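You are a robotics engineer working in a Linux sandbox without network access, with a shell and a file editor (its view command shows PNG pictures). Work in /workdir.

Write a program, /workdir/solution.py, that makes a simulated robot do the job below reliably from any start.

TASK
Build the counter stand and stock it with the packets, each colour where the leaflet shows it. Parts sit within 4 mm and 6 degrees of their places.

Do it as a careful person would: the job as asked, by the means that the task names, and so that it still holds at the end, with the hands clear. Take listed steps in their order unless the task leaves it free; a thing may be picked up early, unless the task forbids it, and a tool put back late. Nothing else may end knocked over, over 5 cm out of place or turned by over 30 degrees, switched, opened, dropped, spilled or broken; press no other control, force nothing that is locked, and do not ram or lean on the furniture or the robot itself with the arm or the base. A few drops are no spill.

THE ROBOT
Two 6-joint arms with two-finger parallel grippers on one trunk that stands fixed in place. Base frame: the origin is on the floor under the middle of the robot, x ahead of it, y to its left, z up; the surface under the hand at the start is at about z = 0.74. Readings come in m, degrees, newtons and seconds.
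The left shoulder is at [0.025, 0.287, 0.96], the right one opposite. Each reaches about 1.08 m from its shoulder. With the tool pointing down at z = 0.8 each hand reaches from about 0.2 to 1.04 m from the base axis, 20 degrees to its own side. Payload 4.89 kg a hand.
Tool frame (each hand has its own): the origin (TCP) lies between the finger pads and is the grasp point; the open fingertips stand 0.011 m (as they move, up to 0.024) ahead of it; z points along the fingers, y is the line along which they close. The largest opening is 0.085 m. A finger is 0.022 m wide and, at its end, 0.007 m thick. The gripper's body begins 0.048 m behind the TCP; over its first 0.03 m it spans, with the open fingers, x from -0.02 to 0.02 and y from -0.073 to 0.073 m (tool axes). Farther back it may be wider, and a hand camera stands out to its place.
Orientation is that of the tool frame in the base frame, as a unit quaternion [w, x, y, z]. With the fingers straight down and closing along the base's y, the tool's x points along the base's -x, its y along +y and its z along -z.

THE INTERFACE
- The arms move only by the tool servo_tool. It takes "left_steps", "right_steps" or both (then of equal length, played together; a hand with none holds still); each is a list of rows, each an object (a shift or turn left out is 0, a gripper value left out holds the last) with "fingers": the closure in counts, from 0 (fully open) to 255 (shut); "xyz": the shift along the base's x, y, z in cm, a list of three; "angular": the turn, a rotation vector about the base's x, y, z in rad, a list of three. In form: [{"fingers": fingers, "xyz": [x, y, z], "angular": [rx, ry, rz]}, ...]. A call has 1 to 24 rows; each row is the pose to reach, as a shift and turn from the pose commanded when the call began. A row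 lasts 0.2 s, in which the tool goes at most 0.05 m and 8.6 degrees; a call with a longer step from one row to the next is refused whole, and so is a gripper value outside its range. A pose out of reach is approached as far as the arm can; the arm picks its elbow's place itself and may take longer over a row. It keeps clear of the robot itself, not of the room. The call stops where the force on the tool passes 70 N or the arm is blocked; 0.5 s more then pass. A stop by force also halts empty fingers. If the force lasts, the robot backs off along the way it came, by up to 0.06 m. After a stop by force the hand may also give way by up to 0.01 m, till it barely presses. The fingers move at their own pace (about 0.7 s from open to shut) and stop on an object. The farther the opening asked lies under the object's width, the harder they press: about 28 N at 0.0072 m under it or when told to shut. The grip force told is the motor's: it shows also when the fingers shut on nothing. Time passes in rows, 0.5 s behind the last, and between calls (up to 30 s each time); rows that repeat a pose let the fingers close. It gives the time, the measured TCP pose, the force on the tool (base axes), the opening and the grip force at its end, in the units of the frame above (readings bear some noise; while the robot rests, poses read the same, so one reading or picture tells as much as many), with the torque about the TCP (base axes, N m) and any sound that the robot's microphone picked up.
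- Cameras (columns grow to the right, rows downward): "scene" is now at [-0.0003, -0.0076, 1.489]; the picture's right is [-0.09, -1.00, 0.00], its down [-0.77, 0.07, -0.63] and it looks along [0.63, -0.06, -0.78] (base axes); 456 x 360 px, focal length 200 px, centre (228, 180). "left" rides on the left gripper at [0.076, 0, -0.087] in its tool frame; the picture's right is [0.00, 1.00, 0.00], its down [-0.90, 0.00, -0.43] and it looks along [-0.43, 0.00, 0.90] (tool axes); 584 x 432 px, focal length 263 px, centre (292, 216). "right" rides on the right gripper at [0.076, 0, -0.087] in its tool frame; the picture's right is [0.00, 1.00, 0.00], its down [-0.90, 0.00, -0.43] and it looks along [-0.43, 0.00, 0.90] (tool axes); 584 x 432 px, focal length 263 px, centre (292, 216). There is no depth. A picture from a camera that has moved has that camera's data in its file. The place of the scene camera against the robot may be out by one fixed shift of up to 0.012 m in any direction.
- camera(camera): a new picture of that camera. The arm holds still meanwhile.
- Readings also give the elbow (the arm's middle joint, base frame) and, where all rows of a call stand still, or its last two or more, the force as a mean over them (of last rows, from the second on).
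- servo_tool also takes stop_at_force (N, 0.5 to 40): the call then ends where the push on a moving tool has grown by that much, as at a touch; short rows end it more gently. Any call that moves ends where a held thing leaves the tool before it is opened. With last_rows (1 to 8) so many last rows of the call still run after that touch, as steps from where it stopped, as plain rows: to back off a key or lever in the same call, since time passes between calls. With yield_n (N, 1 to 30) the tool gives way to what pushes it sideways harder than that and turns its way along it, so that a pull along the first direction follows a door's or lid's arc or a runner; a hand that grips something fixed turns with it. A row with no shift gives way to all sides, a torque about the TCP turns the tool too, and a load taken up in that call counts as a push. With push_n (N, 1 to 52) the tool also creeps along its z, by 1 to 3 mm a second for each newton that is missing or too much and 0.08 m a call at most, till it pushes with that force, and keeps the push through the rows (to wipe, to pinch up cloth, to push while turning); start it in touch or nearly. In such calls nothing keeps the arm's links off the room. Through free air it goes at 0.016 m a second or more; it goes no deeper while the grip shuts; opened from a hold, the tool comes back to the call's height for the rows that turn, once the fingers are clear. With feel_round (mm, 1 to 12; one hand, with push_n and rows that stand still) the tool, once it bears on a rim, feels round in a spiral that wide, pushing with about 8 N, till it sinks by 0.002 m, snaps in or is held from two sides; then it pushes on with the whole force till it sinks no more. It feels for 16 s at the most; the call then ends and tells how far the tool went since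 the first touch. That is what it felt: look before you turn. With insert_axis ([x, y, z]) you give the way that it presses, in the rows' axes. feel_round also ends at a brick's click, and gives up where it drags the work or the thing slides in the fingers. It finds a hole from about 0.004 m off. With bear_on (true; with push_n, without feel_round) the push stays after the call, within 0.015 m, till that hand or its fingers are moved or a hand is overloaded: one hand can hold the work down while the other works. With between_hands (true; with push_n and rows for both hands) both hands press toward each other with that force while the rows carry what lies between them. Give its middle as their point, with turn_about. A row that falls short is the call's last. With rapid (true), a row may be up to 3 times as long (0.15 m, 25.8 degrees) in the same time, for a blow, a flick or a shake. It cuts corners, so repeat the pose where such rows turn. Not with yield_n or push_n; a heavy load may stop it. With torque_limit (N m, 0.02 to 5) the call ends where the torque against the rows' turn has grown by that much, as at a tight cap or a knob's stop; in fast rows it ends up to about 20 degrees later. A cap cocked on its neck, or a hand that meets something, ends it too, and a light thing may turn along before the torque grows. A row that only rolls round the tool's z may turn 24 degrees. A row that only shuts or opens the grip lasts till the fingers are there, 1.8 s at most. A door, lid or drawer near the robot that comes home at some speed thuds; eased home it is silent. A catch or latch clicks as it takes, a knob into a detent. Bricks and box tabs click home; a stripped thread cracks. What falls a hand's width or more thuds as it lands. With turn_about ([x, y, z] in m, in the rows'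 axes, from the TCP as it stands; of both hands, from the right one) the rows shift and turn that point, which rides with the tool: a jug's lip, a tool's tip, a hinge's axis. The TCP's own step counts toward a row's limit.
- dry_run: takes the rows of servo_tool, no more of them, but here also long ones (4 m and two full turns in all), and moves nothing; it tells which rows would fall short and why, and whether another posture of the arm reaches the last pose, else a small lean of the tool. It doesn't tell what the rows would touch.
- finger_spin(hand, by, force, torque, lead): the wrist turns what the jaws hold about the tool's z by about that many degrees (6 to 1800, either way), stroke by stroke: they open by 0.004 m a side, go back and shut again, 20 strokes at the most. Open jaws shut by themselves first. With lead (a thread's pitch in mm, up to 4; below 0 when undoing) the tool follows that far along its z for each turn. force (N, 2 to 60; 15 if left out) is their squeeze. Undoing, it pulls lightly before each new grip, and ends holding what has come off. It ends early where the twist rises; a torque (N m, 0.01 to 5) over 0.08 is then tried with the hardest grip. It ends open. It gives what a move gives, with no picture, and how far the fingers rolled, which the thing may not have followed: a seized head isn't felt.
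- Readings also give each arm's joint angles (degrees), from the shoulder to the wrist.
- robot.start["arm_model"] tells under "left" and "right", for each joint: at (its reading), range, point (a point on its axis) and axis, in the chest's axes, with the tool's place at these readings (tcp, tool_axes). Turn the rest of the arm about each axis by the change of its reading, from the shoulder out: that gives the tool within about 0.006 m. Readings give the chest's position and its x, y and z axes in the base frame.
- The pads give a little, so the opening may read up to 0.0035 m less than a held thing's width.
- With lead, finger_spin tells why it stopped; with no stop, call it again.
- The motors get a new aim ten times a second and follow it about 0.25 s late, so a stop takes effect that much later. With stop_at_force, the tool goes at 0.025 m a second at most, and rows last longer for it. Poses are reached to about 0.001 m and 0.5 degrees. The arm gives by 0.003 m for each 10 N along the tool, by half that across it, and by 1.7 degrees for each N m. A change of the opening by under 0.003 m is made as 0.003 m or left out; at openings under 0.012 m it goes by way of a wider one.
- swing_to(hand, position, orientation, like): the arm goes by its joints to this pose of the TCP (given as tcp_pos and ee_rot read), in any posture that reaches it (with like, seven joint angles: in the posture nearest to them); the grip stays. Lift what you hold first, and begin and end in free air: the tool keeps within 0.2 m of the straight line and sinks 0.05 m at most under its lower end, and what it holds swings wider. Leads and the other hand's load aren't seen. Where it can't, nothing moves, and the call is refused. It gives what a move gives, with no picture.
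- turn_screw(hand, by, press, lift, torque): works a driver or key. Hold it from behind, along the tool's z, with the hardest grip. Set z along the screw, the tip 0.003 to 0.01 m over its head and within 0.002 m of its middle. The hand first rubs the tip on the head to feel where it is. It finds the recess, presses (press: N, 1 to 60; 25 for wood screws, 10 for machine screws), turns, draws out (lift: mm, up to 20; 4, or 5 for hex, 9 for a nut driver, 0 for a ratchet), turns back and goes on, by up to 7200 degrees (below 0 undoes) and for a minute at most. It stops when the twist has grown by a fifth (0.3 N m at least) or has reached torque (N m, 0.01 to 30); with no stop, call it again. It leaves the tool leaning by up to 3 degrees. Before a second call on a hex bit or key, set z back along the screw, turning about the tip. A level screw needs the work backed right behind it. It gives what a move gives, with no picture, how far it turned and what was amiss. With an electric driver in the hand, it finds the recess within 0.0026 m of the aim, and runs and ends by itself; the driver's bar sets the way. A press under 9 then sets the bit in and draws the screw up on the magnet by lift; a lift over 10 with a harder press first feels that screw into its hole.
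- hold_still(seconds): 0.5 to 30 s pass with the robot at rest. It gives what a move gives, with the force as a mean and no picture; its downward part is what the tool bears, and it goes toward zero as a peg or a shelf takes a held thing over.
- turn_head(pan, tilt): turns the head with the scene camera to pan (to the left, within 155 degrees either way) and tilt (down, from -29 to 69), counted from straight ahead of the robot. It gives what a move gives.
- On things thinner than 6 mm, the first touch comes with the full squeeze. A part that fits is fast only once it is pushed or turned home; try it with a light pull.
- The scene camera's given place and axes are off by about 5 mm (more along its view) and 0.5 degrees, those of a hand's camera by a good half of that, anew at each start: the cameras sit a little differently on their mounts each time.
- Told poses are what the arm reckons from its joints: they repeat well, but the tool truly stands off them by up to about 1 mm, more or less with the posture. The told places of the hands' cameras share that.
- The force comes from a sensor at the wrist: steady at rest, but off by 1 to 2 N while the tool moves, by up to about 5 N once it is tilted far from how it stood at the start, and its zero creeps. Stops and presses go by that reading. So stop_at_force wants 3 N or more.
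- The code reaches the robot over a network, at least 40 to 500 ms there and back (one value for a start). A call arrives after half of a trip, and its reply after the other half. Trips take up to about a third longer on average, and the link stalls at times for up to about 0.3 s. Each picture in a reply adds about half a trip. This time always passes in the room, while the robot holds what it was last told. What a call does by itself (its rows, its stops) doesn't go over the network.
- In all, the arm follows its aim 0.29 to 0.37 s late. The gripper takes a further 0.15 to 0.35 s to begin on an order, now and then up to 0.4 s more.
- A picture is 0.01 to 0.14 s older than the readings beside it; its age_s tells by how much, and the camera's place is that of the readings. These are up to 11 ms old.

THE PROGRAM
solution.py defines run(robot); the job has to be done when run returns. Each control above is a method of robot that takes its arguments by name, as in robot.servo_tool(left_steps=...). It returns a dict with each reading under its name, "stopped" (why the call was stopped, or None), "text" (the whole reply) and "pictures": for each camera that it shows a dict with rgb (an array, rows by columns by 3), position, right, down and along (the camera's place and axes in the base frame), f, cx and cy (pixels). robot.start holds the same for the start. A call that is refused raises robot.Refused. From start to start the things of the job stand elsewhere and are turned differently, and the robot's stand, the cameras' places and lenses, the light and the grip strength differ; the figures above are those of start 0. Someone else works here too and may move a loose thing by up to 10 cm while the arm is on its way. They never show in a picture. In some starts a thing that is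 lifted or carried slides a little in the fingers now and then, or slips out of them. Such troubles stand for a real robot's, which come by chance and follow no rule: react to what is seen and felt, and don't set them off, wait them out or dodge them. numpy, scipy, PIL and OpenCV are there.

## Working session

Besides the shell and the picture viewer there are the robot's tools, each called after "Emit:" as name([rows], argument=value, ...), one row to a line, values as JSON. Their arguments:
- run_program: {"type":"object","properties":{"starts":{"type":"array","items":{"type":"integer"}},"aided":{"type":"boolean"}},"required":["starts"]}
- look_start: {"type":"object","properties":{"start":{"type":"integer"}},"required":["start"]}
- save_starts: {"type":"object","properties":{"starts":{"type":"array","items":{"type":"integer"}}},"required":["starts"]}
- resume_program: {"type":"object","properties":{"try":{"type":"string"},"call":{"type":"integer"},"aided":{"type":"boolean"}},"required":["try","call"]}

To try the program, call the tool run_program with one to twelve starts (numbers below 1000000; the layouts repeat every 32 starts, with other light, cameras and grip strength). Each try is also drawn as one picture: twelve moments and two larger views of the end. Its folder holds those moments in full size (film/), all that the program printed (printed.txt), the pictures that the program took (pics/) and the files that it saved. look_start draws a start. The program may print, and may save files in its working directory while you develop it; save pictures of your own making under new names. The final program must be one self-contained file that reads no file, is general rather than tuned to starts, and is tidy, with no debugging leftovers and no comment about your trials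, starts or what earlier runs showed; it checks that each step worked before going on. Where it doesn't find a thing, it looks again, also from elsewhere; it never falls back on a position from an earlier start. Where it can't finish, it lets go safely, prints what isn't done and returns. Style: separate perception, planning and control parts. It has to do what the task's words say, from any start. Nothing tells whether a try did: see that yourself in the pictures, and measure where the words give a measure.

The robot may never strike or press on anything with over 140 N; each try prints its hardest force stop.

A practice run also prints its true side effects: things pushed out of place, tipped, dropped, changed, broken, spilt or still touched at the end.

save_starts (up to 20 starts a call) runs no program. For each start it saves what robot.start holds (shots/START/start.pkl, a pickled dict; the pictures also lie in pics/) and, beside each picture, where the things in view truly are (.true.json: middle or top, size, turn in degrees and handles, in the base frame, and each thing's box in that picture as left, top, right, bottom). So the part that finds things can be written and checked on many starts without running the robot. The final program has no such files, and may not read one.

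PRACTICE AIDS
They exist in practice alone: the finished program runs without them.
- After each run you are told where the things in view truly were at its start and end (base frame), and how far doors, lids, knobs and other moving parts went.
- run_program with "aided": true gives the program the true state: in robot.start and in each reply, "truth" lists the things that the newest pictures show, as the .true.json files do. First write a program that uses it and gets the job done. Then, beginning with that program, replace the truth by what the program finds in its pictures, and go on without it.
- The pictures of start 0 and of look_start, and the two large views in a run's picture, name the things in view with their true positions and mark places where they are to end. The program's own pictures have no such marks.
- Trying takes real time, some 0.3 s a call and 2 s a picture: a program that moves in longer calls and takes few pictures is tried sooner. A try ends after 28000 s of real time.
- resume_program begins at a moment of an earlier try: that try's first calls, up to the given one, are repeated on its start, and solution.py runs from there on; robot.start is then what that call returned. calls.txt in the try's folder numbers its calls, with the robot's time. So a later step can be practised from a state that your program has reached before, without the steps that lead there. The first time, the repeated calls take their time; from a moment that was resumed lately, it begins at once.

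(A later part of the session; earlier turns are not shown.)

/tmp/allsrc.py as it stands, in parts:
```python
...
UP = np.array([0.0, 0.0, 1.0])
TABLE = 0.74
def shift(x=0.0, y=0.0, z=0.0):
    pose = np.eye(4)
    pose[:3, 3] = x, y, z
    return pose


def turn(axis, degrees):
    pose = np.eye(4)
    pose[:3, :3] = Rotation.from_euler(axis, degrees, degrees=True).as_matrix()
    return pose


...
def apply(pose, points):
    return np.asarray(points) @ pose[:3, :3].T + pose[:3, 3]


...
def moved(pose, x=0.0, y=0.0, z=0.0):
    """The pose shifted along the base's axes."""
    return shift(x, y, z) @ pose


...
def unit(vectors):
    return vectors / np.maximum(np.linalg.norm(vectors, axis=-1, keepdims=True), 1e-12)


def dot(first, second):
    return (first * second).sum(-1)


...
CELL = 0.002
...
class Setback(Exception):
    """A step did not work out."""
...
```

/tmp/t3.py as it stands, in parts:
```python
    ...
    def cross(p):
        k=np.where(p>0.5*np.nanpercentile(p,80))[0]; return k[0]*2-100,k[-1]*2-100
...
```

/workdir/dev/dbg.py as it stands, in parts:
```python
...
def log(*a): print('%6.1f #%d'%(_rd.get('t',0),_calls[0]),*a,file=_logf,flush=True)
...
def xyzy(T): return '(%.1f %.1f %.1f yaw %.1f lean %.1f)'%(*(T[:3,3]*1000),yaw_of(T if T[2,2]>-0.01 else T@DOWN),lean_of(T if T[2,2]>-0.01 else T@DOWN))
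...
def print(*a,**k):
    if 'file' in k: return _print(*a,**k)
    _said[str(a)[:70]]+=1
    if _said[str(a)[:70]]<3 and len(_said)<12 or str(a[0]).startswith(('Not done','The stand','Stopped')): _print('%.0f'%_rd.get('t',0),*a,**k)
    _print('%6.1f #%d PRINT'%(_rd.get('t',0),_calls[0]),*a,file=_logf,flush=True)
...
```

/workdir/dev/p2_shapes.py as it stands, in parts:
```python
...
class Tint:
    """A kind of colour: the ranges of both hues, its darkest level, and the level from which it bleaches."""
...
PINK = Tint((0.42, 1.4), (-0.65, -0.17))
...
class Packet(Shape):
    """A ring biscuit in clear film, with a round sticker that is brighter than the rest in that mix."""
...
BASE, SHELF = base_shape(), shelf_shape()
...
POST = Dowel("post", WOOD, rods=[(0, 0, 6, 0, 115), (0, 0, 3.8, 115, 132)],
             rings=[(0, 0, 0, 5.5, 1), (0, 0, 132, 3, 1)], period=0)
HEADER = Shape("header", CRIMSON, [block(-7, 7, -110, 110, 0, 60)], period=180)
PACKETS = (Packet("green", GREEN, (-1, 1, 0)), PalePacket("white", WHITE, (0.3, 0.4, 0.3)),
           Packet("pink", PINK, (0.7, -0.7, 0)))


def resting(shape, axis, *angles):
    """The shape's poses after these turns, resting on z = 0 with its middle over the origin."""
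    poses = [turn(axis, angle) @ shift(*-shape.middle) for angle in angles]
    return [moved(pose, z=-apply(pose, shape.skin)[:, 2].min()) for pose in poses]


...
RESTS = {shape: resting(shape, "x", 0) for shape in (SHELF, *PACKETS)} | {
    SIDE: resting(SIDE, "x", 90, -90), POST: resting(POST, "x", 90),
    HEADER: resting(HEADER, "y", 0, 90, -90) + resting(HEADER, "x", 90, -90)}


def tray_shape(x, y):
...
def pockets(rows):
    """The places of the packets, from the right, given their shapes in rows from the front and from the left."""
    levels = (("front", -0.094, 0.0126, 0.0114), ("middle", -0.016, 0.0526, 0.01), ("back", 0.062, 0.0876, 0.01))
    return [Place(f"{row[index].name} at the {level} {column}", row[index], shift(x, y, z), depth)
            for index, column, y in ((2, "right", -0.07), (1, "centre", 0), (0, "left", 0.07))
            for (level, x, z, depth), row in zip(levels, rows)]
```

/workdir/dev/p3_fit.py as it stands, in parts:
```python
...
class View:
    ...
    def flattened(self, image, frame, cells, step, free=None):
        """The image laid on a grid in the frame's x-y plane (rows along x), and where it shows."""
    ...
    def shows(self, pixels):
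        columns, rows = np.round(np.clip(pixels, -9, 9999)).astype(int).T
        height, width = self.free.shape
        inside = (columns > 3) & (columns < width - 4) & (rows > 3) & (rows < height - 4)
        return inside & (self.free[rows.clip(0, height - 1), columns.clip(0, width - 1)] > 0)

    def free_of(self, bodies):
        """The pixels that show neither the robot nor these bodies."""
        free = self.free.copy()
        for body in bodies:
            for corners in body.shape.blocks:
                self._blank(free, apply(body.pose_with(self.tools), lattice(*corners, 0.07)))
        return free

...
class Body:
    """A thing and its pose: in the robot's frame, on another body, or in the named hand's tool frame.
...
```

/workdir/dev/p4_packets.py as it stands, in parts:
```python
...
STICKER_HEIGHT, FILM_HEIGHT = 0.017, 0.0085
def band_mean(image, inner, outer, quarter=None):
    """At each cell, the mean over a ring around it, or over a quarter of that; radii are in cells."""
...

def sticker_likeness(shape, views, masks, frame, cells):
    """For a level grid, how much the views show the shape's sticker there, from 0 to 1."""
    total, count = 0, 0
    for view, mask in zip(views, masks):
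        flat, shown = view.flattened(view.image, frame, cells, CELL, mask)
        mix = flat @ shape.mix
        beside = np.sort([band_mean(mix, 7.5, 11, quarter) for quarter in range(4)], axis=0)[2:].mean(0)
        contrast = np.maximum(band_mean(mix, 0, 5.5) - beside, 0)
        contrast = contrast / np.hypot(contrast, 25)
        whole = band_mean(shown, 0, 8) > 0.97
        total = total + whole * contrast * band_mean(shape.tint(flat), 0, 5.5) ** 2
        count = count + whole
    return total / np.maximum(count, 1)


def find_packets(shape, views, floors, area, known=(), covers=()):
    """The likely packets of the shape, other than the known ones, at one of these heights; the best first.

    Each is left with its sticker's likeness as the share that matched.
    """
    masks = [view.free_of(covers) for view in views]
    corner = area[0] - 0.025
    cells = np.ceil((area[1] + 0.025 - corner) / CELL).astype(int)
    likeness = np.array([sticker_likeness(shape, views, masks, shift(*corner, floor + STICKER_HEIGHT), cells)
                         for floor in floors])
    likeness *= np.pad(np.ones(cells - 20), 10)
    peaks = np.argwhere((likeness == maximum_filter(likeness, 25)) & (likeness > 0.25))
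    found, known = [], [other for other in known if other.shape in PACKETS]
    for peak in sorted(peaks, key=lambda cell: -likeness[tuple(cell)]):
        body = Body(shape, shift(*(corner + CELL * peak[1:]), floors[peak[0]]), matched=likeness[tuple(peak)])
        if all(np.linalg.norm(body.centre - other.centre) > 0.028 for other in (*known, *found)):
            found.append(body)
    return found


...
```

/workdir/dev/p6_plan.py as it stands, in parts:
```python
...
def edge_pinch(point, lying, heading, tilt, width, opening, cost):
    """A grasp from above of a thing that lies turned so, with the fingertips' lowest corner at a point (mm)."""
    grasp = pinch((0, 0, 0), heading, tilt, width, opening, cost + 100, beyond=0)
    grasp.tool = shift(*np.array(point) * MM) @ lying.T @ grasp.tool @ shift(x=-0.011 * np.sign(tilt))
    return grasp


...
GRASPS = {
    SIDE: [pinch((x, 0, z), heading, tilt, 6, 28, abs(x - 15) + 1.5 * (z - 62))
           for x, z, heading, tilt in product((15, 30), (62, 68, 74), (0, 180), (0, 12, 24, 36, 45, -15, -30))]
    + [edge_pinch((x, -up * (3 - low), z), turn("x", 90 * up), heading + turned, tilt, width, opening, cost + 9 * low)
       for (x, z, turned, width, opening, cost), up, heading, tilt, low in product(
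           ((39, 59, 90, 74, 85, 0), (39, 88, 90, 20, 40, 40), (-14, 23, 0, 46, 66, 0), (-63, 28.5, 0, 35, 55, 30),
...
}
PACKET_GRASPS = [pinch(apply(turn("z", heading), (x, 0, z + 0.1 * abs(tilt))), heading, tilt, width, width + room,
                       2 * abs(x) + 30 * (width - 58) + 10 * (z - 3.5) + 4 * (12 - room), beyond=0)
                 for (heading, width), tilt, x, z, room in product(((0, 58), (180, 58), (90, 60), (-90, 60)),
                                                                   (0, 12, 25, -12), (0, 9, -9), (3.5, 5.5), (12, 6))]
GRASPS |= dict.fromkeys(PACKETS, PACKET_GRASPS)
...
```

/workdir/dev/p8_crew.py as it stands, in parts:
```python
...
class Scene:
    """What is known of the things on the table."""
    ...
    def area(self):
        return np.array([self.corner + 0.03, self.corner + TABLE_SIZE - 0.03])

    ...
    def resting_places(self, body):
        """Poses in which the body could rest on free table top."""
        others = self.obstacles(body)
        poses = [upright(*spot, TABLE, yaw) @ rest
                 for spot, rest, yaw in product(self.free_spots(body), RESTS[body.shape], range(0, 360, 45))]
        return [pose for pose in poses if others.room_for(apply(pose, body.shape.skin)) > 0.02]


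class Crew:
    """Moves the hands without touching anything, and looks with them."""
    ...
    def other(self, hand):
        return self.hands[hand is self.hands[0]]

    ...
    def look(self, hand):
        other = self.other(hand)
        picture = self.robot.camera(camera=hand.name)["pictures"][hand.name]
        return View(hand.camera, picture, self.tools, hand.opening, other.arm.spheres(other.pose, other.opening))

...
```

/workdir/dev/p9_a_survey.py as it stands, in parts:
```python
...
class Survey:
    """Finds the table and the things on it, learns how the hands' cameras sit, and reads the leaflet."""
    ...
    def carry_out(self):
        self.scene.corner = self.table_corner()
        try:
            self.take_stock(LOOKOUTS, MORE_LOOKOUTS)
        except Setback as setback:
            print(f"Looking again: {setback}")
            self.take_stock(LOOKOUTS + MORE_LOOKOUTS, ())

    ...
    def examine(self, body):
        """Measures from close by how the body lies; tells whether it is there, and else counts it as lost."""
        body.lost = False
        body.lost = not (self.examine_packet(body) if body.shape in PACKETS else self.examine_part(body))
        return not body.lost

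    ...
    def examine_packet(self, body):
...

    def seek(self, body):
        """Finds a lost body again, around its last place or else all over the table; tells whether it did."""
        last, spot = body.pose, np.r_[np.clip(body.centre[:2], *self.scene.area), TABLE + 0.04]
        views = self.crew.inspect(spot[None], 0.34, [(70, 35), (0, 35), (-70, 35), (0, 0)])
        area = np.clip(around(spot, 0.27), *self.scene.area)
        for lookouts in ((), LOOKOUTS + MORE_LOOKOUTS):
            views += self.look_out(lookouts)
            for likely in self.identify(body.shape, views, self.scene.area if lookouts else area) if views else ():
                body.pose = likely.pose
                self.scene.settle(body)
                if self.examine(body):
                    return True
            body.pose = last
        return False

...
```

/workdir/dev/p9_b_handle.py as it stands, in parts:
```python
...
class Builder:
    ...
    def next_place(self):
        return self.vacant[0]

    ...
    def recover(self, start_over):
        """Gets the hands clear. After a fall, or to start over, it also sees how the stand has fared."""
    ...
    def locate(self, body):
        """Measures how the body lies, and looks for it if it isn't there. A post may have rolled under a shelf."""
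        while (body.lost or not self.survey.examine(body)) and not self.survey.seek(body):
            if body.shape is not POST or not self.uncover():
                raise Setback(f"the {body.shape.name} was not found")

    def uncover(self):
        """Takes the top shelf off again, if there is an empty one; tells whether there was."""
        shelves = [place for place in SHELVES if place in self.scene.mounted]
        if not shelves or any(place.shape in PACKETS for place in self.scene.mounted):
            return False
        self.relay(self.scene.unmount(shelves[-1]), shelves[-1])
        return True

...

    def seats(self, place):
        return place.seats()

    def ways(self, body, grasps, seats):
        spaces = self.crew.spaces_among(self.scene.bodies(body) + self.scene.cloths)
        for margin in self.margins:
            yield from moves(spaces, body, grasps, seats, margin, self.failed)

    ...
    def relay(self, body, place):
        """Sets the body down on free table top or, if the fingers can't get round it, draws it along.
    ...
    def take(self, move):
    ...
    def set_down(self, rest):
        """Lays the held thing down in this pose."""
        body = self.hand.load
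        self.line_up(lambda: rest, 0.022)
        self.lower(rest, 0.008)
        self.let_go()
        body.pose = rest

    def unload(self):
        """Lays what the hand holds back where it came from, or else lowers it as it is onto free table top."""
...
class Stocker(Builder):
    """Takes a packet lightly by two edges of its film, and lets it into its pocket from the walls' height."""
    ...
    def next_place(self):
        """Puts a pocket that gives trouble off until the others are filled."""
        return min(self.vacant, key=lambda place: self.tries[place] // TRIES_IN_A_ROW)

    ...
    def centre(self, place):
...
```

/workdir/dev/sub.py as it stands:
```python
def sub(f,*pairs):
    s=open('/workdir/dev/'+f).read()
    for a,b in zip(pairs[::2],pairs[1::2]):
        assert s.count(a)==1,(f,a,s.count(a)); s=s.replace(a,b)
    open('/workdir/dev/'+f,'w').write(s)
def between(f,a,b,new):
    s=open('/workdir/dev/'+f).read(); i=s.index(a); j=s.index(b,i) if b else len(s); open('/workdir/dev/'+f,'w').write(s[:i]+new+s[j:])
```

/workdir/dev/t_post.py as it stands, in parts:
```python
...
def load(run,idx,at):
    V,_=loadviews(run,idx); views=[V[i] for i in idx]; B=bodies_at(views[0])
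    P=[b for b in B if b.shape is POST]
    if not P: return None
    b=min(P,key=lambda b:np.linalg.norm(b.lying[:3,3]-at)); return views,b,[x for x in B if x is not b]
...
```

```bash
cd /workdir/dev; cat > t_ov.py <<'E'
import glob,json,cv2,numpy as np,sys
d='/workdir/runs/045_start5434/pics/'
P=np.array([0.641,-0.259,0.753]); out=[]
for f in sorted(glob.glob(d+'*.json'),key=lambda s:int(s.split('/')[-1].split('_')[0])):
    n=int(f.split('/')[-1].split('_')[0])
    if n<1000: continue
    j=json.load(open(f)); v=P-j['position']; z=v@j['along']
    u,w=j['cx']+j['f']*(v@j['right'])/z, j['cy']+j['f']*(v@j['down'])/z
    if z>0 and 60<u<520 and 60<w<370: out.append((np.linalg.norm(v),n,f,u,w,z))
print(len(out),[ (o[1],round(o[0],2)) for o in out][:60])
ims=[]
S=sorted(out)[:6]+out[-12:]
for r,n,f,u,w,z in S:
    im=cv2.imread(f.replace('.json','.png')); h=0.05*263/z
    M=np.array([[100/h,0,100-u*100/h],[0,100/h,100-w*100/h]]); c=cv2.warpAffine(im,M,(200,200),flags=cv2.INTER_CUBIC)
    cv2.putText(c,'%d %.2f'%(n,r),(2,12),0,.4,(0,255,255)); ims.append(c)
cv2.imwrite('a.png',np.vstack([np.hstack(ims[i:i+6]) for i in range(0,18,6)]))
E
python3 t_ov.py; sed -n 1,160p p2_shapes.py | sed -n '5,60p;61,82p;112,152p'; sed -n 150,372p p3_fit.py | sed -n '1,36p;54,118p;173,223p'
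```

```text
118 [(1007, np.float64(0.56)), (1041, np.float64(0.48)), (1043, np.float64(0.43)), (1048, np.float64(0.43)), (1050, np.float64(0.43)), (1052, np.float64(0.34)), (1071, np.float64(0.32)), (1073, np.float64(0.37)), (1075, np.float64(0.41)), (1077, np.float64(0.38)), (1080, np.float64(0.5)), (1086, np.float64(0.43)), (1089, np.float64(0.38)), (1097, np.float64(0.43)), (1099, np.float64(0.42)), (1101, np.float64(0.47)), (1107, np.float64(0.53)), (1111, np.float64(0.41)), (1113, np.float64(0.49)), (1120, np.float64(0.48)), (1122, np.float64(0.43)), (1127, np.float64(0.42)), (1129, np.float64(0.32)), (1131, np.float64(0.37)), (1133, np.float64(0.41)), (1135, np.float64(0.38)), (1150, np.float64(0.43)), (1152, np.float64(0.42)), (1154, np.float64(0.47)), (1160, np.float64(0.53)), (1164, np.float64(0.41)), (1166, np.float64(0.49)), (1174, np.float64(0.32)), (1176, np.float64(0.37)), (1178, np.float64(0.41)), (1180, np.float64(0.38)), (1183, np.float64(0.58)), (1196, np.float64(0.43)), (1198, np.float64(0.42)), (1200, np.float64(0.47)), (1206, np.float64(0.53)), (1210, np.float64(0.41)), (1212, np.float64(0.49)), (1220, np.float64(0.48)), (1222, np.float64(0.43)), (1227, np.float64(0.43)), (1229, np.float64(0.32)), (1231, np.float64(0.37)), (1233, np.float64(0.41)), (1235, np.float64(0.38)), (1244, np.float64(0.43)), (1246, np.float64(0.42)), (1248, np.float64(0.47)), (1255, np.float64(0.53)), (1259, np.float64(0.41)), (1261, np.float64(0.49)), (1269, np.float64(0.32)), (1271, np.float64(0.37)), (1273, np.float64(0.41)), (1275, np.float64(0.38))]
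# =====================================================================================

def hues(colours):
    """ln(red / green) and ln(green / blue)."""
    r, g, b = np.moveaxis(np.log(np.maximum(colours, 0) + 6), -1, 0)
    return r - g, g - b


@dataclass(frozen=True)
class Tint:
    """A kind of colour: the ranges of both hues, its darkest level, and the level from which it bleaches."""
    red: tuple
    yellow: tuple
    darkest: float = 30
    bleached: float = 999

    def __call__(self, colours):
        """How well each colour fits, from 0 to 1."""
        share = np.clip((colours.max(-1) - self.darkest) / 15, 0, 1)
        for value, (low, high) in zip(hues(colours), (self.red, self.yellow)):
            share = share * np.clip(0.5 + np.minimum(value - low, high - value) / 0.05, 0, 1)
        return np.maximum(share, np.clip((colours.min(-1) - self.bleached) / 10, 0, 1))


WOOD = Tint((-0.02, 0.45), (0.25, 0.9))
CREAM = Tint((0.0, 0.15), (0.085, 0.24), darkest=70, bleached=222)
CRIMSON = Tint((0.36, 1.3), (-0.36, 0.1))
PINK = Tint((0.42, 1.4), (-0.65, -0.17))
GREEN = Tint((-1.3, -0.3), (0.22, 0.9))
WHITE = Tint((-0.06, 0.09), (-0.05, 0.15), darkest=70, bleached=222)
PURPLE = Tint((0.2, 0.5), (-0.65, -0.3))
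TABLE_GREEN = Tint((-0.25, -0.1), (0.08, 0.24))
TABLE_HUES = np.array([-0.147, 0.145])

WOOD_LIGHT = np.array([1.0, 0.0, -0.5])
CREAM_LIGHT = np.array([0.15, 0.3, 0.55])


def block(x0, x1, y0, y1, z0, z1):
    """A box given in mm, as its lowest and highest corner in m."""
    return np.sort(np.array([[x0, y0, z0], [x1, y1, z1]], float), axis=0) * MM


def within(points, boxes, margin=0.0):
    if not len(boxes):
        return np.zeros(len(points), bool)
    spots = points[:, None, :]
    return ((spots > boxes[:, 0] - margin) & (spots < boxes[:, 1] + margin)).all(2).any(1)


def lattice(low, high, step):
    """Points that fill a box, corners included, at most a step apart."""
    counts = np.ceil((high - low) / step).astype(int) + 1
    return np.array(list(product(*(np.linspace(a, b, n) for a, b, n in zip(low, high, counts)))))


class Shape:
    """Boxes, holes and upright cylinders of one tint, with sample points along their edges.

    With light, the upper face at each edge is brighter, in that mix of the colour channels,
    than what lies beside it. Without, only the outline counts. Boxes of film show no edges
    and hide nothing. The shape is the same after a turn of period degrees about z.
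    """

    def __init__(self, name, tint=None, solids=(), holes=(), rods=(), rings=(), film=(), light=None, period=360):
        self.name, self.tint, self.light, self.period = name, tint, light, period
        self.solids = np.array(solids).reshape(-1, 2, 3)
        self.holes = np.array(holes).reshape(-1, 2, 3)
        self.rods = np.array(rods, float).reshape(-1, 5) * MM
        self.opaque = np.concatenate([self.solids, self._rod_boxes(0.7)])
        self.blocks = np.concatenate([self.solids, self._rod_boxes(0.9), np.reshape(film, (-1, 2, 3))])
        self.bounds = np.array([self.blocks[:, 0].min(0), self.blocks[:, 1].max(0)])
        self.middle = self.bounds.mean(0)
        if tint is not None:
            samples = self._creases() + [sample for ring in rings for sample in self._ring(*ring)]
            self.creases = np.array(samples).reshape(-1, 4, 3)
            self.skin = np.concatenate([lattice(*corners, 0.012) for corners in self.blocks])

    def _ring(x, y, z, radius, outward):
        angles = np.linspace(0, 2 * np.pi, max(12, round(4 * radius)), endpoint=False)
        rays = np.c_[np.cos(angles), np.sin(angles), np.zeros(len(angles))]
        return [((np.array([x, y, z]) + radius * ray) * MM, np.cross(UP, ray), UP if z > 0 else -UP, outward * ray)
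                for ray in rays]

    def edges(self, eye, up):
        """Points, tangents and outward directions of the edges that face the eye."""
        points, tangents, first, second = self.creases.transpose(1, 0, 2)
        sight = unit(eye - points)
        facing = (sight * first).sum(1), (sight * second).sum(1)
        both = (facing[0] > 0.03) & (facing[1] > 0.03)
        leads = np.where(both, first @ up > second @ up, facing[0] > facing[1])
        lit = (np.maximum(first @ up, second @ up) > 0.7) & (np.where(leads, *facing) > 0.2)
        keep = np.where(both, lit & (self.light is not None), np.maximum(*facing) > 0.12)
        groups = [(points[keep], tangents[keep], np.where(leads[:, None], second, first)[keep])]
        for x, y, radius, z0, z1 in self.rods:
            heights = np.arange(z0 + 0.002, z1 - 0.001, 0.003)
            to_eye = np.array([eye[0] - x, eye[1] - y, 0.0])
            distance = np.linalg.norm(to_eye)
            near = radius / max(distance, radius)
            for side in (-1, 1) if near < 0.35 else ():
                ray = (near * to_eye + side * np.sqrt(1 - near ** 2) * np.cross(UP, to_eye)) / distance
                line = np.array([x, y, 0.0]) + radius * ray + heights[:, None] * UP
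                groups.append((line, np.tile(UP, (len(line), 1)), np.tile(ray, (len(line), 1))))
        return [np.concatenate(column) for column in zip(*groups)]

    def edge_strength(self, points, colours):
        """How strongly each row of colours, taken half a pixel apart, steps off the shape."""
        steps = colours[:, :-2] - colours[:, 2:]
        if self.light is not None:
            return dot(steps, self.light(points).reshape(-1, 1, 3))
        own, unwanted = (np.pad(share, ((0, 0), (3, 3)), mode="edge") for share in self.shares(points, colours))
        gate = own[:, :-8] * (1 - unwanted[:, 8:])
        return 0.7 * np.linalg.norm(steps, axis=2) * cv2.dilate(gate.astype(np.float32), np.ones((1, 5)))

    def shares(self, points, colours):
        """How well the colours suit the inner side of these edge samples, and how ill the outer side."""
        return [self.tint(colours)] * 2


class Body:
    """A thing and its pose: in the robot's frame, on another body, or in the named hand's tool frame.

    Of a lost one, the pose is the last one known.
    """
    shape: Shape
    pose: np.ndarray
    parent: "Body" = None
    holder: str = None
    lost: bool = False
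    seen: int = 0
    matched: float = 0.0

    def pose_with(self, tools):
        if self.holder is not None:
            return tools[self.holder] @ self.pose
        return self.pose if self.parent is None else self.parent.pose @ self.pose

    @property
    def merit(self):
        """How much the last fit spoke for the pose."""
        return self.seen * (self.matched - 0.4)

    @property
    def lying(self):
        """The pose in the robot's frame, of a body that isn't held."""
        return self.pose_with({})

    @property
    def centre(self):
        return apply(self.lying, self.shape.middle)

    def free(self, tools=None):
        """Takes the body off its parent or out of its hand, where it is."""
        self.pose, self.parent, self.holder = self.pose_with(tools), None, None

class EdgeMatch:
    points: np.ndarray
    normals: np.ndarray
    targets: np.ndarray
    weights: np.ndarray


def visible_edges(body, view, others):
    """The body's edge samples in view: points, their pixels and the outward image normals.

    An outline doesn't show against a body of the same colour behind it.
    """
    pose = body.pose_with(view.tools)
    to_camera = inverse(view.pose) @ pose
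    points, tangents, outward = body.shape.edges(inverse(to_camera)[:3, 3], pose[2, :3])
    local = apply(to_camera, points)
    pixels = view.pixels(local)
    along = view.pixels(apply(to_camera, points + MM * tangents)) - pixels
    away = view.pixels(apply(to_camera, points + MM * outward)) - pixels
    normals = unit(along[:, ::-1] * [1, -1])
    normals *= np.sign((normals * away).sum(1))[:, None]
    keep = (local[:, 2] > 0.03) & view.shows(pixels)
    keep &= np.linalg.norm(along, axis=1) > 0.25 * MM * view.focal / np.maximum(local[:, 2], 0.03)
    bodies = [body] + [other for other in others if other is not body]
    keep[keep] = ~hidden(apply(pose, points[keep]), view.pose[:3, 3], bodies, view.tools)
    if body.shape.tint is CRIMSON:
        alike, spots = [other for other in bodies[1:] if other.shape.tint is CRIMSON], apply(pose, points[keep])
        keep[keep] = ~hidden(spots, 2 * spots - view.pose[:3, 3], alike, view.tools)
    return points[keep], pixels[keep], normals[keep]


def match_edges(body, view, others, reach):
    """Looks across each edge sample, up to reach pixels, for the edge in the picture."""
    points, pixels, normals = visible_edges(body, view, others)
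    if not len(points):
        return None
    offsets = np.arange(-reach - 1.5, reach + 1.51, 0.5)
    colours = view.sample(pixels[:, None, :] + offsets[None, :, None] * normals[:, None, :])
    fall = body.shape.edge_strength(points, colours)
    before, here, after = fall[:, :-2], fall[:, 1:-1], fall[:, 2:]
    places = offsets[2:-2]
    merit = np.where((here >= before) & (here > after), here, 0) / (1 + (places / reach) ** 2)
    best = merit.argmax(1)
    rows = np.arange(len(points))
    a, b, c = before[rows, best], here[rows, best], after[rows, best]
    place = places[best] + 0.25 * (c - a) / np.maximum(2 * b - a - c, 1e-3)
    strength = np.where(merit[rows, best] > 0, b, 0)
    weights = np.clip((strength - 2.5) / 8.0, 0, 1)
    return EdgeMatch(points, normals, pixels + np.clip(place, -reach, reach)[:, None] * normals, weights)


def edge_errors(match, body, view):
    """Pixel errors across the edges, and how twists of the body, its parent and the camera change them."""
    to_camera = inverse(view.pose) @ body.pose_with(view.tools)
    local = apply(to_camera, match.points)
    errors = ((view.pixels(local) - match.targets) * match.normals).sum(1)
    depth = np.maximum(local[:, 2:], 0.01)
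    slope = view.focal / depth * np.c_[match.normals, -(match.normals * local[:, :2]).sum(1) / depth[:, 0]]
    own = slope @ to_camera[:3, :3]
    above = own @ body.pose[:3, :3].T
    return errors, {body: np.c_[own, np.cross(match.points, own)],
                    body.parent: np.c_[above, np.cross(apply(body.pose, match.points), above)],
                    view.camera: -np.c_[slope, np.cross(local, slope)]}


def fit_best(body, guesses, play, views, others, least_match=0.0, **options):
    """Fits one body; if much of it meets no edge, again from the guesses, and keeps a clearly better outcome."""
    def outcome(pose):
        body.pose = pose
        fit({body: play}, views, others, **options)
        return body.merit, body.pose, body.seen, body.matched

    best = outcome(body.pose)
    if body.seen > 20 and body.matched < 0.8:
        rival = max(map(outcome, guesses), key=lambda result: result[0])
        if rival[0] > best[0] + 0.12 * best[2] and rival[3] > least_match:
            best = rival
    _, body.pose, body.seen, body.matched = best


def fit_widely(body, play, views, others, **options):
    """Fits a body that may be well off its pose; a held one may have slid along the pads and swung between them."""
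    if body.holder is not None and body.shape not in PACKETS:
        fit_best(body, twist(sigmas(10, 0, 10, 0, 15) * SCATTER) @ body.pose, play, views, others, 0.65, **options)
    else:
        fit_best(body, body.pose @ twist(2 * play * SCATTER), play, views, others, **options)


def fit_tumbled(body, views, others):
    """Fits a body whose pose is but roughly known, from guesses scattered about the best one so far."""
    middle = shift(*body.shape.middle)
    spans = (body.shape.skin - body.shape.middle).var(0)
    play = np.r_[1, 1, 1, 0.8 / np.sqrt(spans.sum() - spans)]
    for spread, scatter in ((0.012, SCATTER), (0.012, -SCATTER), (0.007, SCATTER)):
        guesses = body.pose @ middle @ twist(spread * play * scatter) @ inverse(middle)
        fit_best(body, guesses, 0.005 * play, views, others, sway=ROUGH)


def play_in_grip(body):
    """The sigmas of a held body: it may slide along the pads and turn about the closing axis."""
    closing = np.abs(body.pose[1, :3]) > 0.7
    slide = np.where(closing, 0.6, (5, 5, 1) if body.shape in (POST, *PACKETS) else 5)
    return sigmas(*slide, *np.where(closing, 5, 0.6) * (body.shape not in PACKETS))


def play_at_rest(body):
    """The sigmas of a body that has been measured where it lies: it may be a little off sideways."""
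    vertical = np.abs(body.pose[2, :3]) > 0.7
    return sigmas(*np.where(vertical, 0.1, 2), *np.where(vertical, 1, 0.2) * (body.shape not in PACKETS))


def play_in_seat(body):
    """The sigmas of a body that has just been let go in its place."""
    if body.shape in PACKETS:
        return sigmas(3, 3, 3)
    return sigmas(1, 1, 1.5, 1, 1, 1 if body.shape.period else 0)
```

View /workdir/dev/a.png

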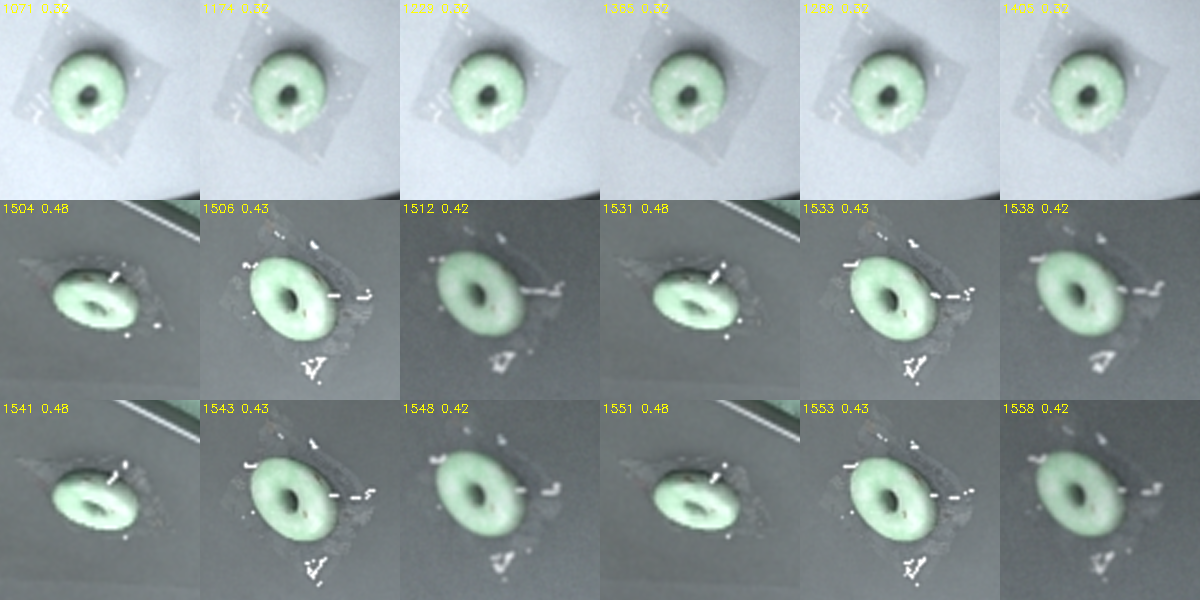

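```bash
cd /workdir/dev; grep -n "PACKETS\|\.mix\|RESTS\|resting_places" p[0-9]_*.py | cut -c1-190; grep -n "^CELL\|CELL =" p*.py; sed -n 88,147p p3_fit.py; ls ../runs/044_start5345 | head; ls ../runs | cut -c1-3 | uniq | tr '\n' ' '; df -h /workdir | tail -1; cat sub.py; sed -n 1,30p p1_geometry.py
```

```text
p2_shapes.py:167:        self.mix = np.array(mix)
p2_shapes.py:168:        super().__init__(f"{colour} packet", tint, rings=[(0, 0, 17, 13, 1)], light=lambda _: self.mix, period=180,
p2_shapes.py:217:PACKETS = (Packet("green", GREEN, (-1, 1, 0)), PalePacket("white", WHITE, (0.3, 0.4, 0.3)),
p2_shapes.py:234:RESTS = {shape: resting(shape, "x", 0) for shape in (SHELF, *PACKETS)} | {
p2_shapes.py:276:        if self.shape in PACKETS:
p3_fit.py:339:    if body.holder is not None and body.shape not in PACKETS:
p3_fit.py:358:    slide = np.where(closing, 0.6, (5, 5, 1) if body.shape in (POST, *PACKETS) else 5)
p3_fit.py:359:    return sigmas(*slide, *np.where(closing, 5, 0.6) * (body.shape not in PACKETS))
p3_fit.py:365:    return sigmas(*np.where(vertical, 0.1, 2), *np.where(vertical, 1, 0.2) * (body.shape not in PACKETS))
p3_fit.py:370:    if body.shape in PACKETS:
p4_find.py:120:    flat = min(RESTS[shape], key=lambda rest: apply(rest, shape.middle)[2])
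p4_packets.py:25:        mix = flat @ shape.mix
p4_packets.py:47:    found, known = [], [other for other in known if other.shape in PACKETS]
p4_packets.py:124:            rows = [[PACKETS[rank // 3] for rank in row] for row in values.argsort().argsort().reshape(3, 3)]
p6_plan.py:165:GRASPS |= dict.fromkeys(PACKETS, PACKET_GRASPS)
p6_plan.py:238:    costs[:, 1:] += 40 * (body.shape not in PACKETS and lean_of(body.pose) < 10)
p8_crew.py:110:    def resting_places(self, body):
p8_crew.py:114:                 for spot, rest, yaw in product(self.free_spots(body), RESTS[body.shape], range(0, 360, 45))]
p9_a_survey.py:42:        for shape in PACKETS:
p9_a_survey.py:88:            if shape in PACKETS:
p9_a_survey.py:89:                covers = [body for body in scene.things() if body.shape not in PACKETS] + [scene.leaflet]
p9_a_survey.py:94:            if len(found) == count or shape in PACKETS and not self.spare:
p9_a_survey.py:127:        body.lost = not (self.examine_packet(body) if body.shape in PACKETS else self.examine_part(body))
p9_a_survey.py:179:        if shape in PACKETS:
p9_b_handle.py:145:        if not shelves or any(place.shape in PACKETS for place in self.scene.mounted):
p9_b_handle.py:188:        rests = self.scene.resting_places(body)
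p4_find.py:8:CELL = 0.002

    @property
    def pose(self):
        return self.told @ self.camera.error

    def pixels(self, local):
        return self.focal * local[..., :2] / np.maximum(local[..., 2:], 1e-3) + self.centre

    def project(self, points):
        return self.pixels(apply(inverse(self.pose), points))

    def sample(self, pixels):
        grid = np.asarray(pixels, np.float32)
        return cv2.remap(self.image, grid[..., 0], grid[..., 1], cv2.INTER_LINEAR)

    def tinted(self, tint):
        if tint not in self._tinted:
            self._tinted[tint] = tint(self.image).astype(np.float32)
        return self._tinted[tint]

    def flattened(self, image, frame, cells, step, free=None):
        """The image laid on a grid in the frame's x-y plane (rows along x), and where it shows."""
        plane = (inverse(self.pose) @ frame)[:3][:, [1, 0, 3]] * [step, step, 1]
        lens = np.array([[self.focal, 0, self.centre[0]], [0, self.focal, self.centre[1]], [0, 0, 1]])
        flat, shown = (cv2.warpPerspective(picture, lens @ plane, (int(cells[1]), int(cells[0])),
                                           flags=cv2.INTER_LINEAR | cv2.WARP_INVERSE_MAP)
                       for picture in (image, self.free if free is None else free))
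        depth = np.add.outer(plane[2, 1] * np.arange(cells[0]), plane[2, 0] * np.arange(cells[1]))
        return flat, (shown > 0) & (depth + plane[2, 2] > 0.03)

    def shows(self, pixels):
        columns, rows = np.round(np.clip(pixels, -9, 9999)).astype(int).T
        height, width = self.free.shape
        inside = (columns > 3) & (columns < width - 4) & (rows > 3) & (rows < height - 4)
        return inside & (self.free[rows.clip(0, height - 1), columns.clip(0, width - 1)] > 0)

    def free_of(self, bodies):
        """The pixels that show neither the robot nor these bodies."""
        free = self.free.copy()
        for body in bodies:
            for corners in body.shape.blocks:
                self._blank(free, apply(body.pose_with(self.tools), lattice(*corners, 0.07)))
        return free

    def _blank(self, mask, points):
        local = apply(inverse(self.pose), points)
        pixels = self.pixels(local[local[:, 2] > 0])
        if len(pixels) > 2:
            cv2.fillConvexPoly(mask, cv2.convexHull(np.round(pixels.clip(-3e4, 3e4)).astype(np.int32)), 0)

    def _mask_robot(self, tool, opening, other_arm):
        for corners in gripper_hulls(opening):
            self._blank(self.free, apply(tool, corners))
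        for *centre, radius in other_arm:
            local = apply(inverse(self.pose), centre)
            if local[2] > 0.4 * np.linalg.norm(local):
                size = self.focal * radius * np.linalg.norm(local) / local[2] ** 2
                cv2.circle(self.free, self.pixels(local).round().astype(int).tolist(), round(size), 0, -1)
        self.free = cv2.erode(self.free, np.ones((7, 7), np.uint8))

calls.txt
film
film.png
log.txt
pics
printed.txt
solution.py
v000_left.pkl
v001_right.pkl
v002_right.pkl
002 004 005 006 007 008 009 010 011 012 013 014 015 016 017 018 019 020 021 022 025 026 027 028 029 030 031 032 033 034 035 036 037 038 039 040 041 042 043 044 045 /dev/vda        252G   28G   54G  35% /
def sub(f,*pairs):
    s=open('/workdir/dev/'+f).read()
    for a,b in zip(pairs[::2],pairs[1::2]):
        assert s.count(a)==1,(f,a,s.count(a)); s=s.replace(a,b)
    open('/workdir/dev/'+f,'w').write(s)
def between(f,a,b,new):
    s=open('/workdir/dev/'+f).read(); i=s.index(a); j=s.index(b,i) if b else len(s); open('/workdir/dev/'+f,'w').write(s[:i]+new+s[j:])
"""Builds the counter stand and stocks it with the packets as the leaflet shows."""
from collections import Counter
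from contextlib import suppress
from dataclasses import dataclass
from functools import cache
from itertools import chain, islice, product

import cv2
import numpy as np
from scipy.ndimage import label, map_coordinates, maximum_filter
from scipy.spatial.distance import cdist
from scipy.spatial.transform import Rotation

# =====================================================================================
# Geometry. Poses are 4 x 4 matrices, lengths are in m and angles in degrees.
# =====================================================================================

MM = 0.001
UP = np.array([0.0, 0.0, 1.0])
TABLE = 0.74


def shift(x=0.0, y=0.0, z=0.0):
    pose = np.eye(4)
    pose[:3, 3] = x, y, z
    return pose


def turn(axis, degrees):
    pose = np.eye(4)
```

```bash
cd /workdir/dev; ls bak30 | head -20; cat > ed.py <<'E'
exec(open('/workdir/dev/sub.py').read())
sub('p2_shapes.py','''PURPLE = Tint(''','''PALE = Tint((-0.35, 0.4), (-0.25, 0.25), darkest=70, bleached=222)
PURPLE = Tint(''',
'''    def edges(self, eye, up):
        rays = self.creases[:, 3]
        hubs = 0.0108 * rays + 0.0085 * UP
        sight = unit(eye - hubs)
        outward = unit(rays * sight[:, 2:] - UP * dot(rays, sight)[:, None]) * np.sign(eye[2])
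        outline = hubs + 0.0082 * outward, np.cross(sight, outward), outward
        return [np.concatenate(column) for column in zip(super().edges(eye, up), outline)]

    def edge_strength(self, points, colours):
        return 0.5 * np.linalg.norm(colours[:, :-2] - colours[:, 2:], axis=2)
''','''    def outline(self, eye):
        rays = self.creases[:, 3]
        hubs = 0.0108 * rays + 0.0085 * UP
        sight = unit(eye - hubs)
        outward = unit(rays * sight[:, 2:] - UP * dot(rays, sight)[:, None]) * np.sign(eye[2])
        return hubs + 0.0082 * outward, np.cross(sight, outward), outward

    def edges(self, eye, up):
        return [np.concatenate(column) for column in zip(super().edges(eye, up), self.outline(eye))]

    def edge_strength(self, points, colours):
        return 0.5 * np.linalg.norm(colours[:, :-2] - colours[:, 2:], axis=2)


class BarePacket(PalePacket):
    """A packet of any colour that lies on its sticker, so that only the biscuit shows."""

    def edges(self, eye, up):
        return self.outline(eye)
''',
'''           Packet("pink", PINK, (0.7, -0.7, 0)))
''','''           Packet("pink", PINK, (0.7, -0.7, 0)))
OVERTURNED = BarePacket("overturned", PALE, (0.3, 0.4, 0.3))
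ANY_PACKET = (*PACKETS, OVERTURNED)
''','''for shape in (SHELF, *PACKETS)} | {''','''for shape in (SHELF, *ANY_PACKET)} | {''',
'''resting(HEADER, "x", 90, -90)}
''','''resting(HEADER, "x", 90, -90)}
TIPPING = resting(OVERTURNED, "x", 106, -106) + resting(OVERTURNED, "y", 106, -106)
''')
sub('p3_fit.py','body.holder is not None and body.shape not in PACKETS','body.holder is not None and body.shape not in ANY_PACKET',
'(POST, *PACKETS)','(POST, *ANY_PACKET)','0.6) * (body.shape not in PACKETS)','0.6) * (body.shape not in ANY_PACKET)','0.2) * (body.shape not in PACKETS)','0.2) * (body.shape not in ANY_PACKET)')
between('p4_packets.py','def sticker_likeness','    likeness *= np.pad','''def sticker_likeness(shape, flat):
    """At each cell of a flattened picture, how much it looks like the shape's sticker, from 0 to 1."""
    mix = flat @ shape.mix
    beside = np.sort([band_mean(mix, 7.5, 11, quarter) for quarter in range(4)], axis=0)[2:].mean(0)
    contrast = np.maximum(band_mean(mix, 0, 5.5) - beside, 0)
    return contrast / np.hypot(contrast, 25) * band_mean(shape.tint(flat), 0, 5.5) ** 2


def ring_likeness(shape, flat):
    """At each cell of a flattened picture, how much it looks like a pale ring round a dark hole, from 0 to 1."""
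    mix = flat @ shape.mix
    ring = np.min([band_mean(mix, 4, 7.5, quarter) for quarter in range(4)], axis=0)
    contrast = np.maximum(ring - band_mean(mix, 0, 1.5), 0)
    return contrast / np.hypot(contrast, 40) * band_mean(shape.tint(flat), 4, 7.5) ** 2


def packet_likeness(shape, views, masks, floor, cells):
    """For a level grid, how much the views show the packet lying there, from 0 to 1."""
    likeness, height = (ring_likeness, FILM_HEIGHT) if shape is OVERTURNED else (sticker_likeness, STICKER_HEIGHT)
    total, count = 0, 0
    for view, mask in zip(views, masks):
        flat, shown = view.flattened(view.image, moved(floor, z=height), cells, CELL, mask)
        whole = band_mean(shown, 0, 8) > 0.97
        total, count = total + whole * likeness(shape, flat), count + whole
    return total / np.maximum(count, 1)


def find_packets(shape, views, floors, area, known=(), covers=()):
    """The likely packets of the shape, other than the known ones, at one of these heights; the best first.

    Each is left with its likeness as the share that matched.
    """
    masks = [view.free_of(covers) for view in views]
    corner = area[0] - 0.025
    cells = np.ceil((area[1] + 0.025 - corner) / CELL).astype(int)
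    likeness = np.array([packet_likeness(shape, views, masks, shift(*corner, floor), cells) for floor in floors])
''')
sub('p4_packets.py','if other.shape in PACKETS]','if other.shape in ANY_PACKET]')
sub('p6_plan.py','''GRASPS |= dict.fromkeys(PACKETS, PACKET_GRASPS)
''','''GRASPS |= dict.fromkeys(ANY_PACKET, PACKET_GRASPS)
TIPPING_GRASPS = [edge_pinch(apply(turn("z", heading), (0, 0, 2)), np.eye(4), heading, tilt, width, width + 12, 0)
                  for (heading, width), tilt in product(FILM_WIDTHS, (-56, -60))]
''','''PACKET_GRASPS = [''','''FILM_WIDTHS = ((0, 58), (180, 58), (90, 60), (-90, 60))
PACKET_GRASPS = [''','''product(((0, 58), (180, 58), (90, 60), (-90, 60)),
                                                                   (0, 12, 25, -12), (0, 9, -9), (3.5, 5.5), (12, 6))]''','''product(FILM_WIDTHS, (0, 12, 25, -12), (0, 9, -9),
                                                                   (3.5, 5.5), (12, 6))]''','body.shape not in PACKETS and lean_of','body.shape not in ANY_PACKET and lean_of')
sub('p8_crew.py','''    def resting_places(self, body):
        """Poses in which the body could rest on free table top."""''','''    def resting_places(self, body, rests):
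        """Poses in which the body could stand on free table top, in one of these ways."""''','RESTS[body.shape], range','rests, range')
sub('p9_a_survey.py','self.examine_packet(body) if body.shape in PACKETS','self.examine_packet(body) if body.shape in ANY_PACKET',
'''        if shape in PACKETS:
            covers = [body for body in known''','''        if shape in ANY_PACKET:
            covers = [body for body in known''',
'''    def seek(self, body):''','''    def recheck_packets(self):
        """Measures anew how the loose packets lie."""
        known = [body for body in self.scene.loose if body.shape in PACKETS and not body.lost]
        for body in [body for body in known if not self.examine(body)]:
            self.seek(body)

    def seek(self, body):''')
sub('p9_b_handle.py','self.scene.resting_places(body)','self.scene.resting_places(body, RESTS[body.shape])',
'''        """Measures how the body lies, and looks for it if it isn't there. A post may have rolled under a shelf."""
        while (body.lost or not self.survey.examine(body)) and not self.survey.seek(body):
            if body.shape is not POST or not self.uncover():
                raise Setback(f"the {body.shape.name} was not found")
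''','''        """Measures how the body lies, and looks for it if it isn't there."""
        while not self.survey.trace(body):
            if not self.reveal(body):
                raise Setback(f"the {body.shape.name} was not found")

    def reveal(self, body):
        """A post that shows nowhere may have rolled under a shelf. Tells whether a new search has a chance."""
        return body.shape is POST and self.uncover()
''','''    def seats(self, place):
        return [moved(''','''    def reveal(self, body):
        """A packet that shows nowhere may lie on its sticker; it is stood on an edge, so that it tips over."""
        bare = Body(OVERTURNED, body.pose, lost=True)
        for _ in range(5):
            if body.shape not in PACKETS or not self.survey.trace(bare):
                break
            with suppress(Misjudged):
                if move := self.plan(bare, None):
                    self.take(move)
                    self.set_down(move.seat)
                    body.pose = shift(*bare.centre[:2], TABLE)
                    return True
                self.relay(bare, self.next_place())
        return False

    def plan(self, body, place):
        if body.shape is OVERTURNED:
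            return next(self.ways(body, TIPPING_GRASPS, self.scene.resting_places(body, TIPPING)), None)
        return super().plan(body, place)

    def seats(self, place):
        return [moved(''')
sub('p9_a_survey.py','''    def seek(self, body):''','''    def trace(self, body):
        """Measures how the body lies, after a search if need be; tells whether it was found."""
        return not body.lost and self.examine(body) or self.seek(body)

    def seek(self, body):''')
E
python3 ed.py; cat > e_flip.py <<'E'

# flips one packet of each colour with the program's own tipping move, then lets the program recover
def run(robot):
    scene = Scene(); crew = Crew(robot, scene); survey = Survey(crew); st = Stocker(crew, survey)
    survey.carry_out()
    st.places = pockets([PACKETS]*3)
    for shape in PACKETS:
        try:
            body = min((b for b in scene.loose if b.shape is shape and not b.lost), key=lambda b: b.centre[0])
            for _ in range(4):
                st.locate(body)
                with suppress(Misjudged):
                    move = next(st.ways(body, TIPPING_GRASPS, scene.resting_places(body, TIPPING)), None)
                    log('TIPMOVE', move and (move.arm is crew.hands[0].arm, xyzy(move.seat)))
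                    if move is None:
                        m = next(st.ways(body, GRASPS[shape], scene.resting_places(body, RESTS[shape])))
                        st.take(m); st.set_down(m.seat); continue
                    st.take(move); crew.look(st.hand); st.set_down(move.seat); break
            body.pose = shift(*body.centre[:2], TABLE); body.lost = True
            log('FLIPPED', shape.name)
            st.locate(body)
            print(shape.name, 'found at', xyzy(body.pose))
            log('FOUND', shape.name)
        except Setback as s:
            print(shape.name, s); st.recover(False); st.unload()
E
./mk.sh e_flip.py; grep -n "reveal\|trace" dbg.py | cut -c1-80
```

```text
p1_geometry.py
p2_shapes.py
p3_fit.py
p4_find.py
p4_packets.py
p5_kin.py
p6_plan.py
p7_hand.py
p8_crew.py
p9_a_survey.py
p9_b_handle.py
solution_clean.py
4:import pickle as _pk, time as _time, traceback as _tb
69:def _trace(cls,*names):
79:    if _c in globals(): _trace(globals()[_c],*[n for n,f in vars(globals()[_c
80:_trace(Crew,'park','withdraw')
```

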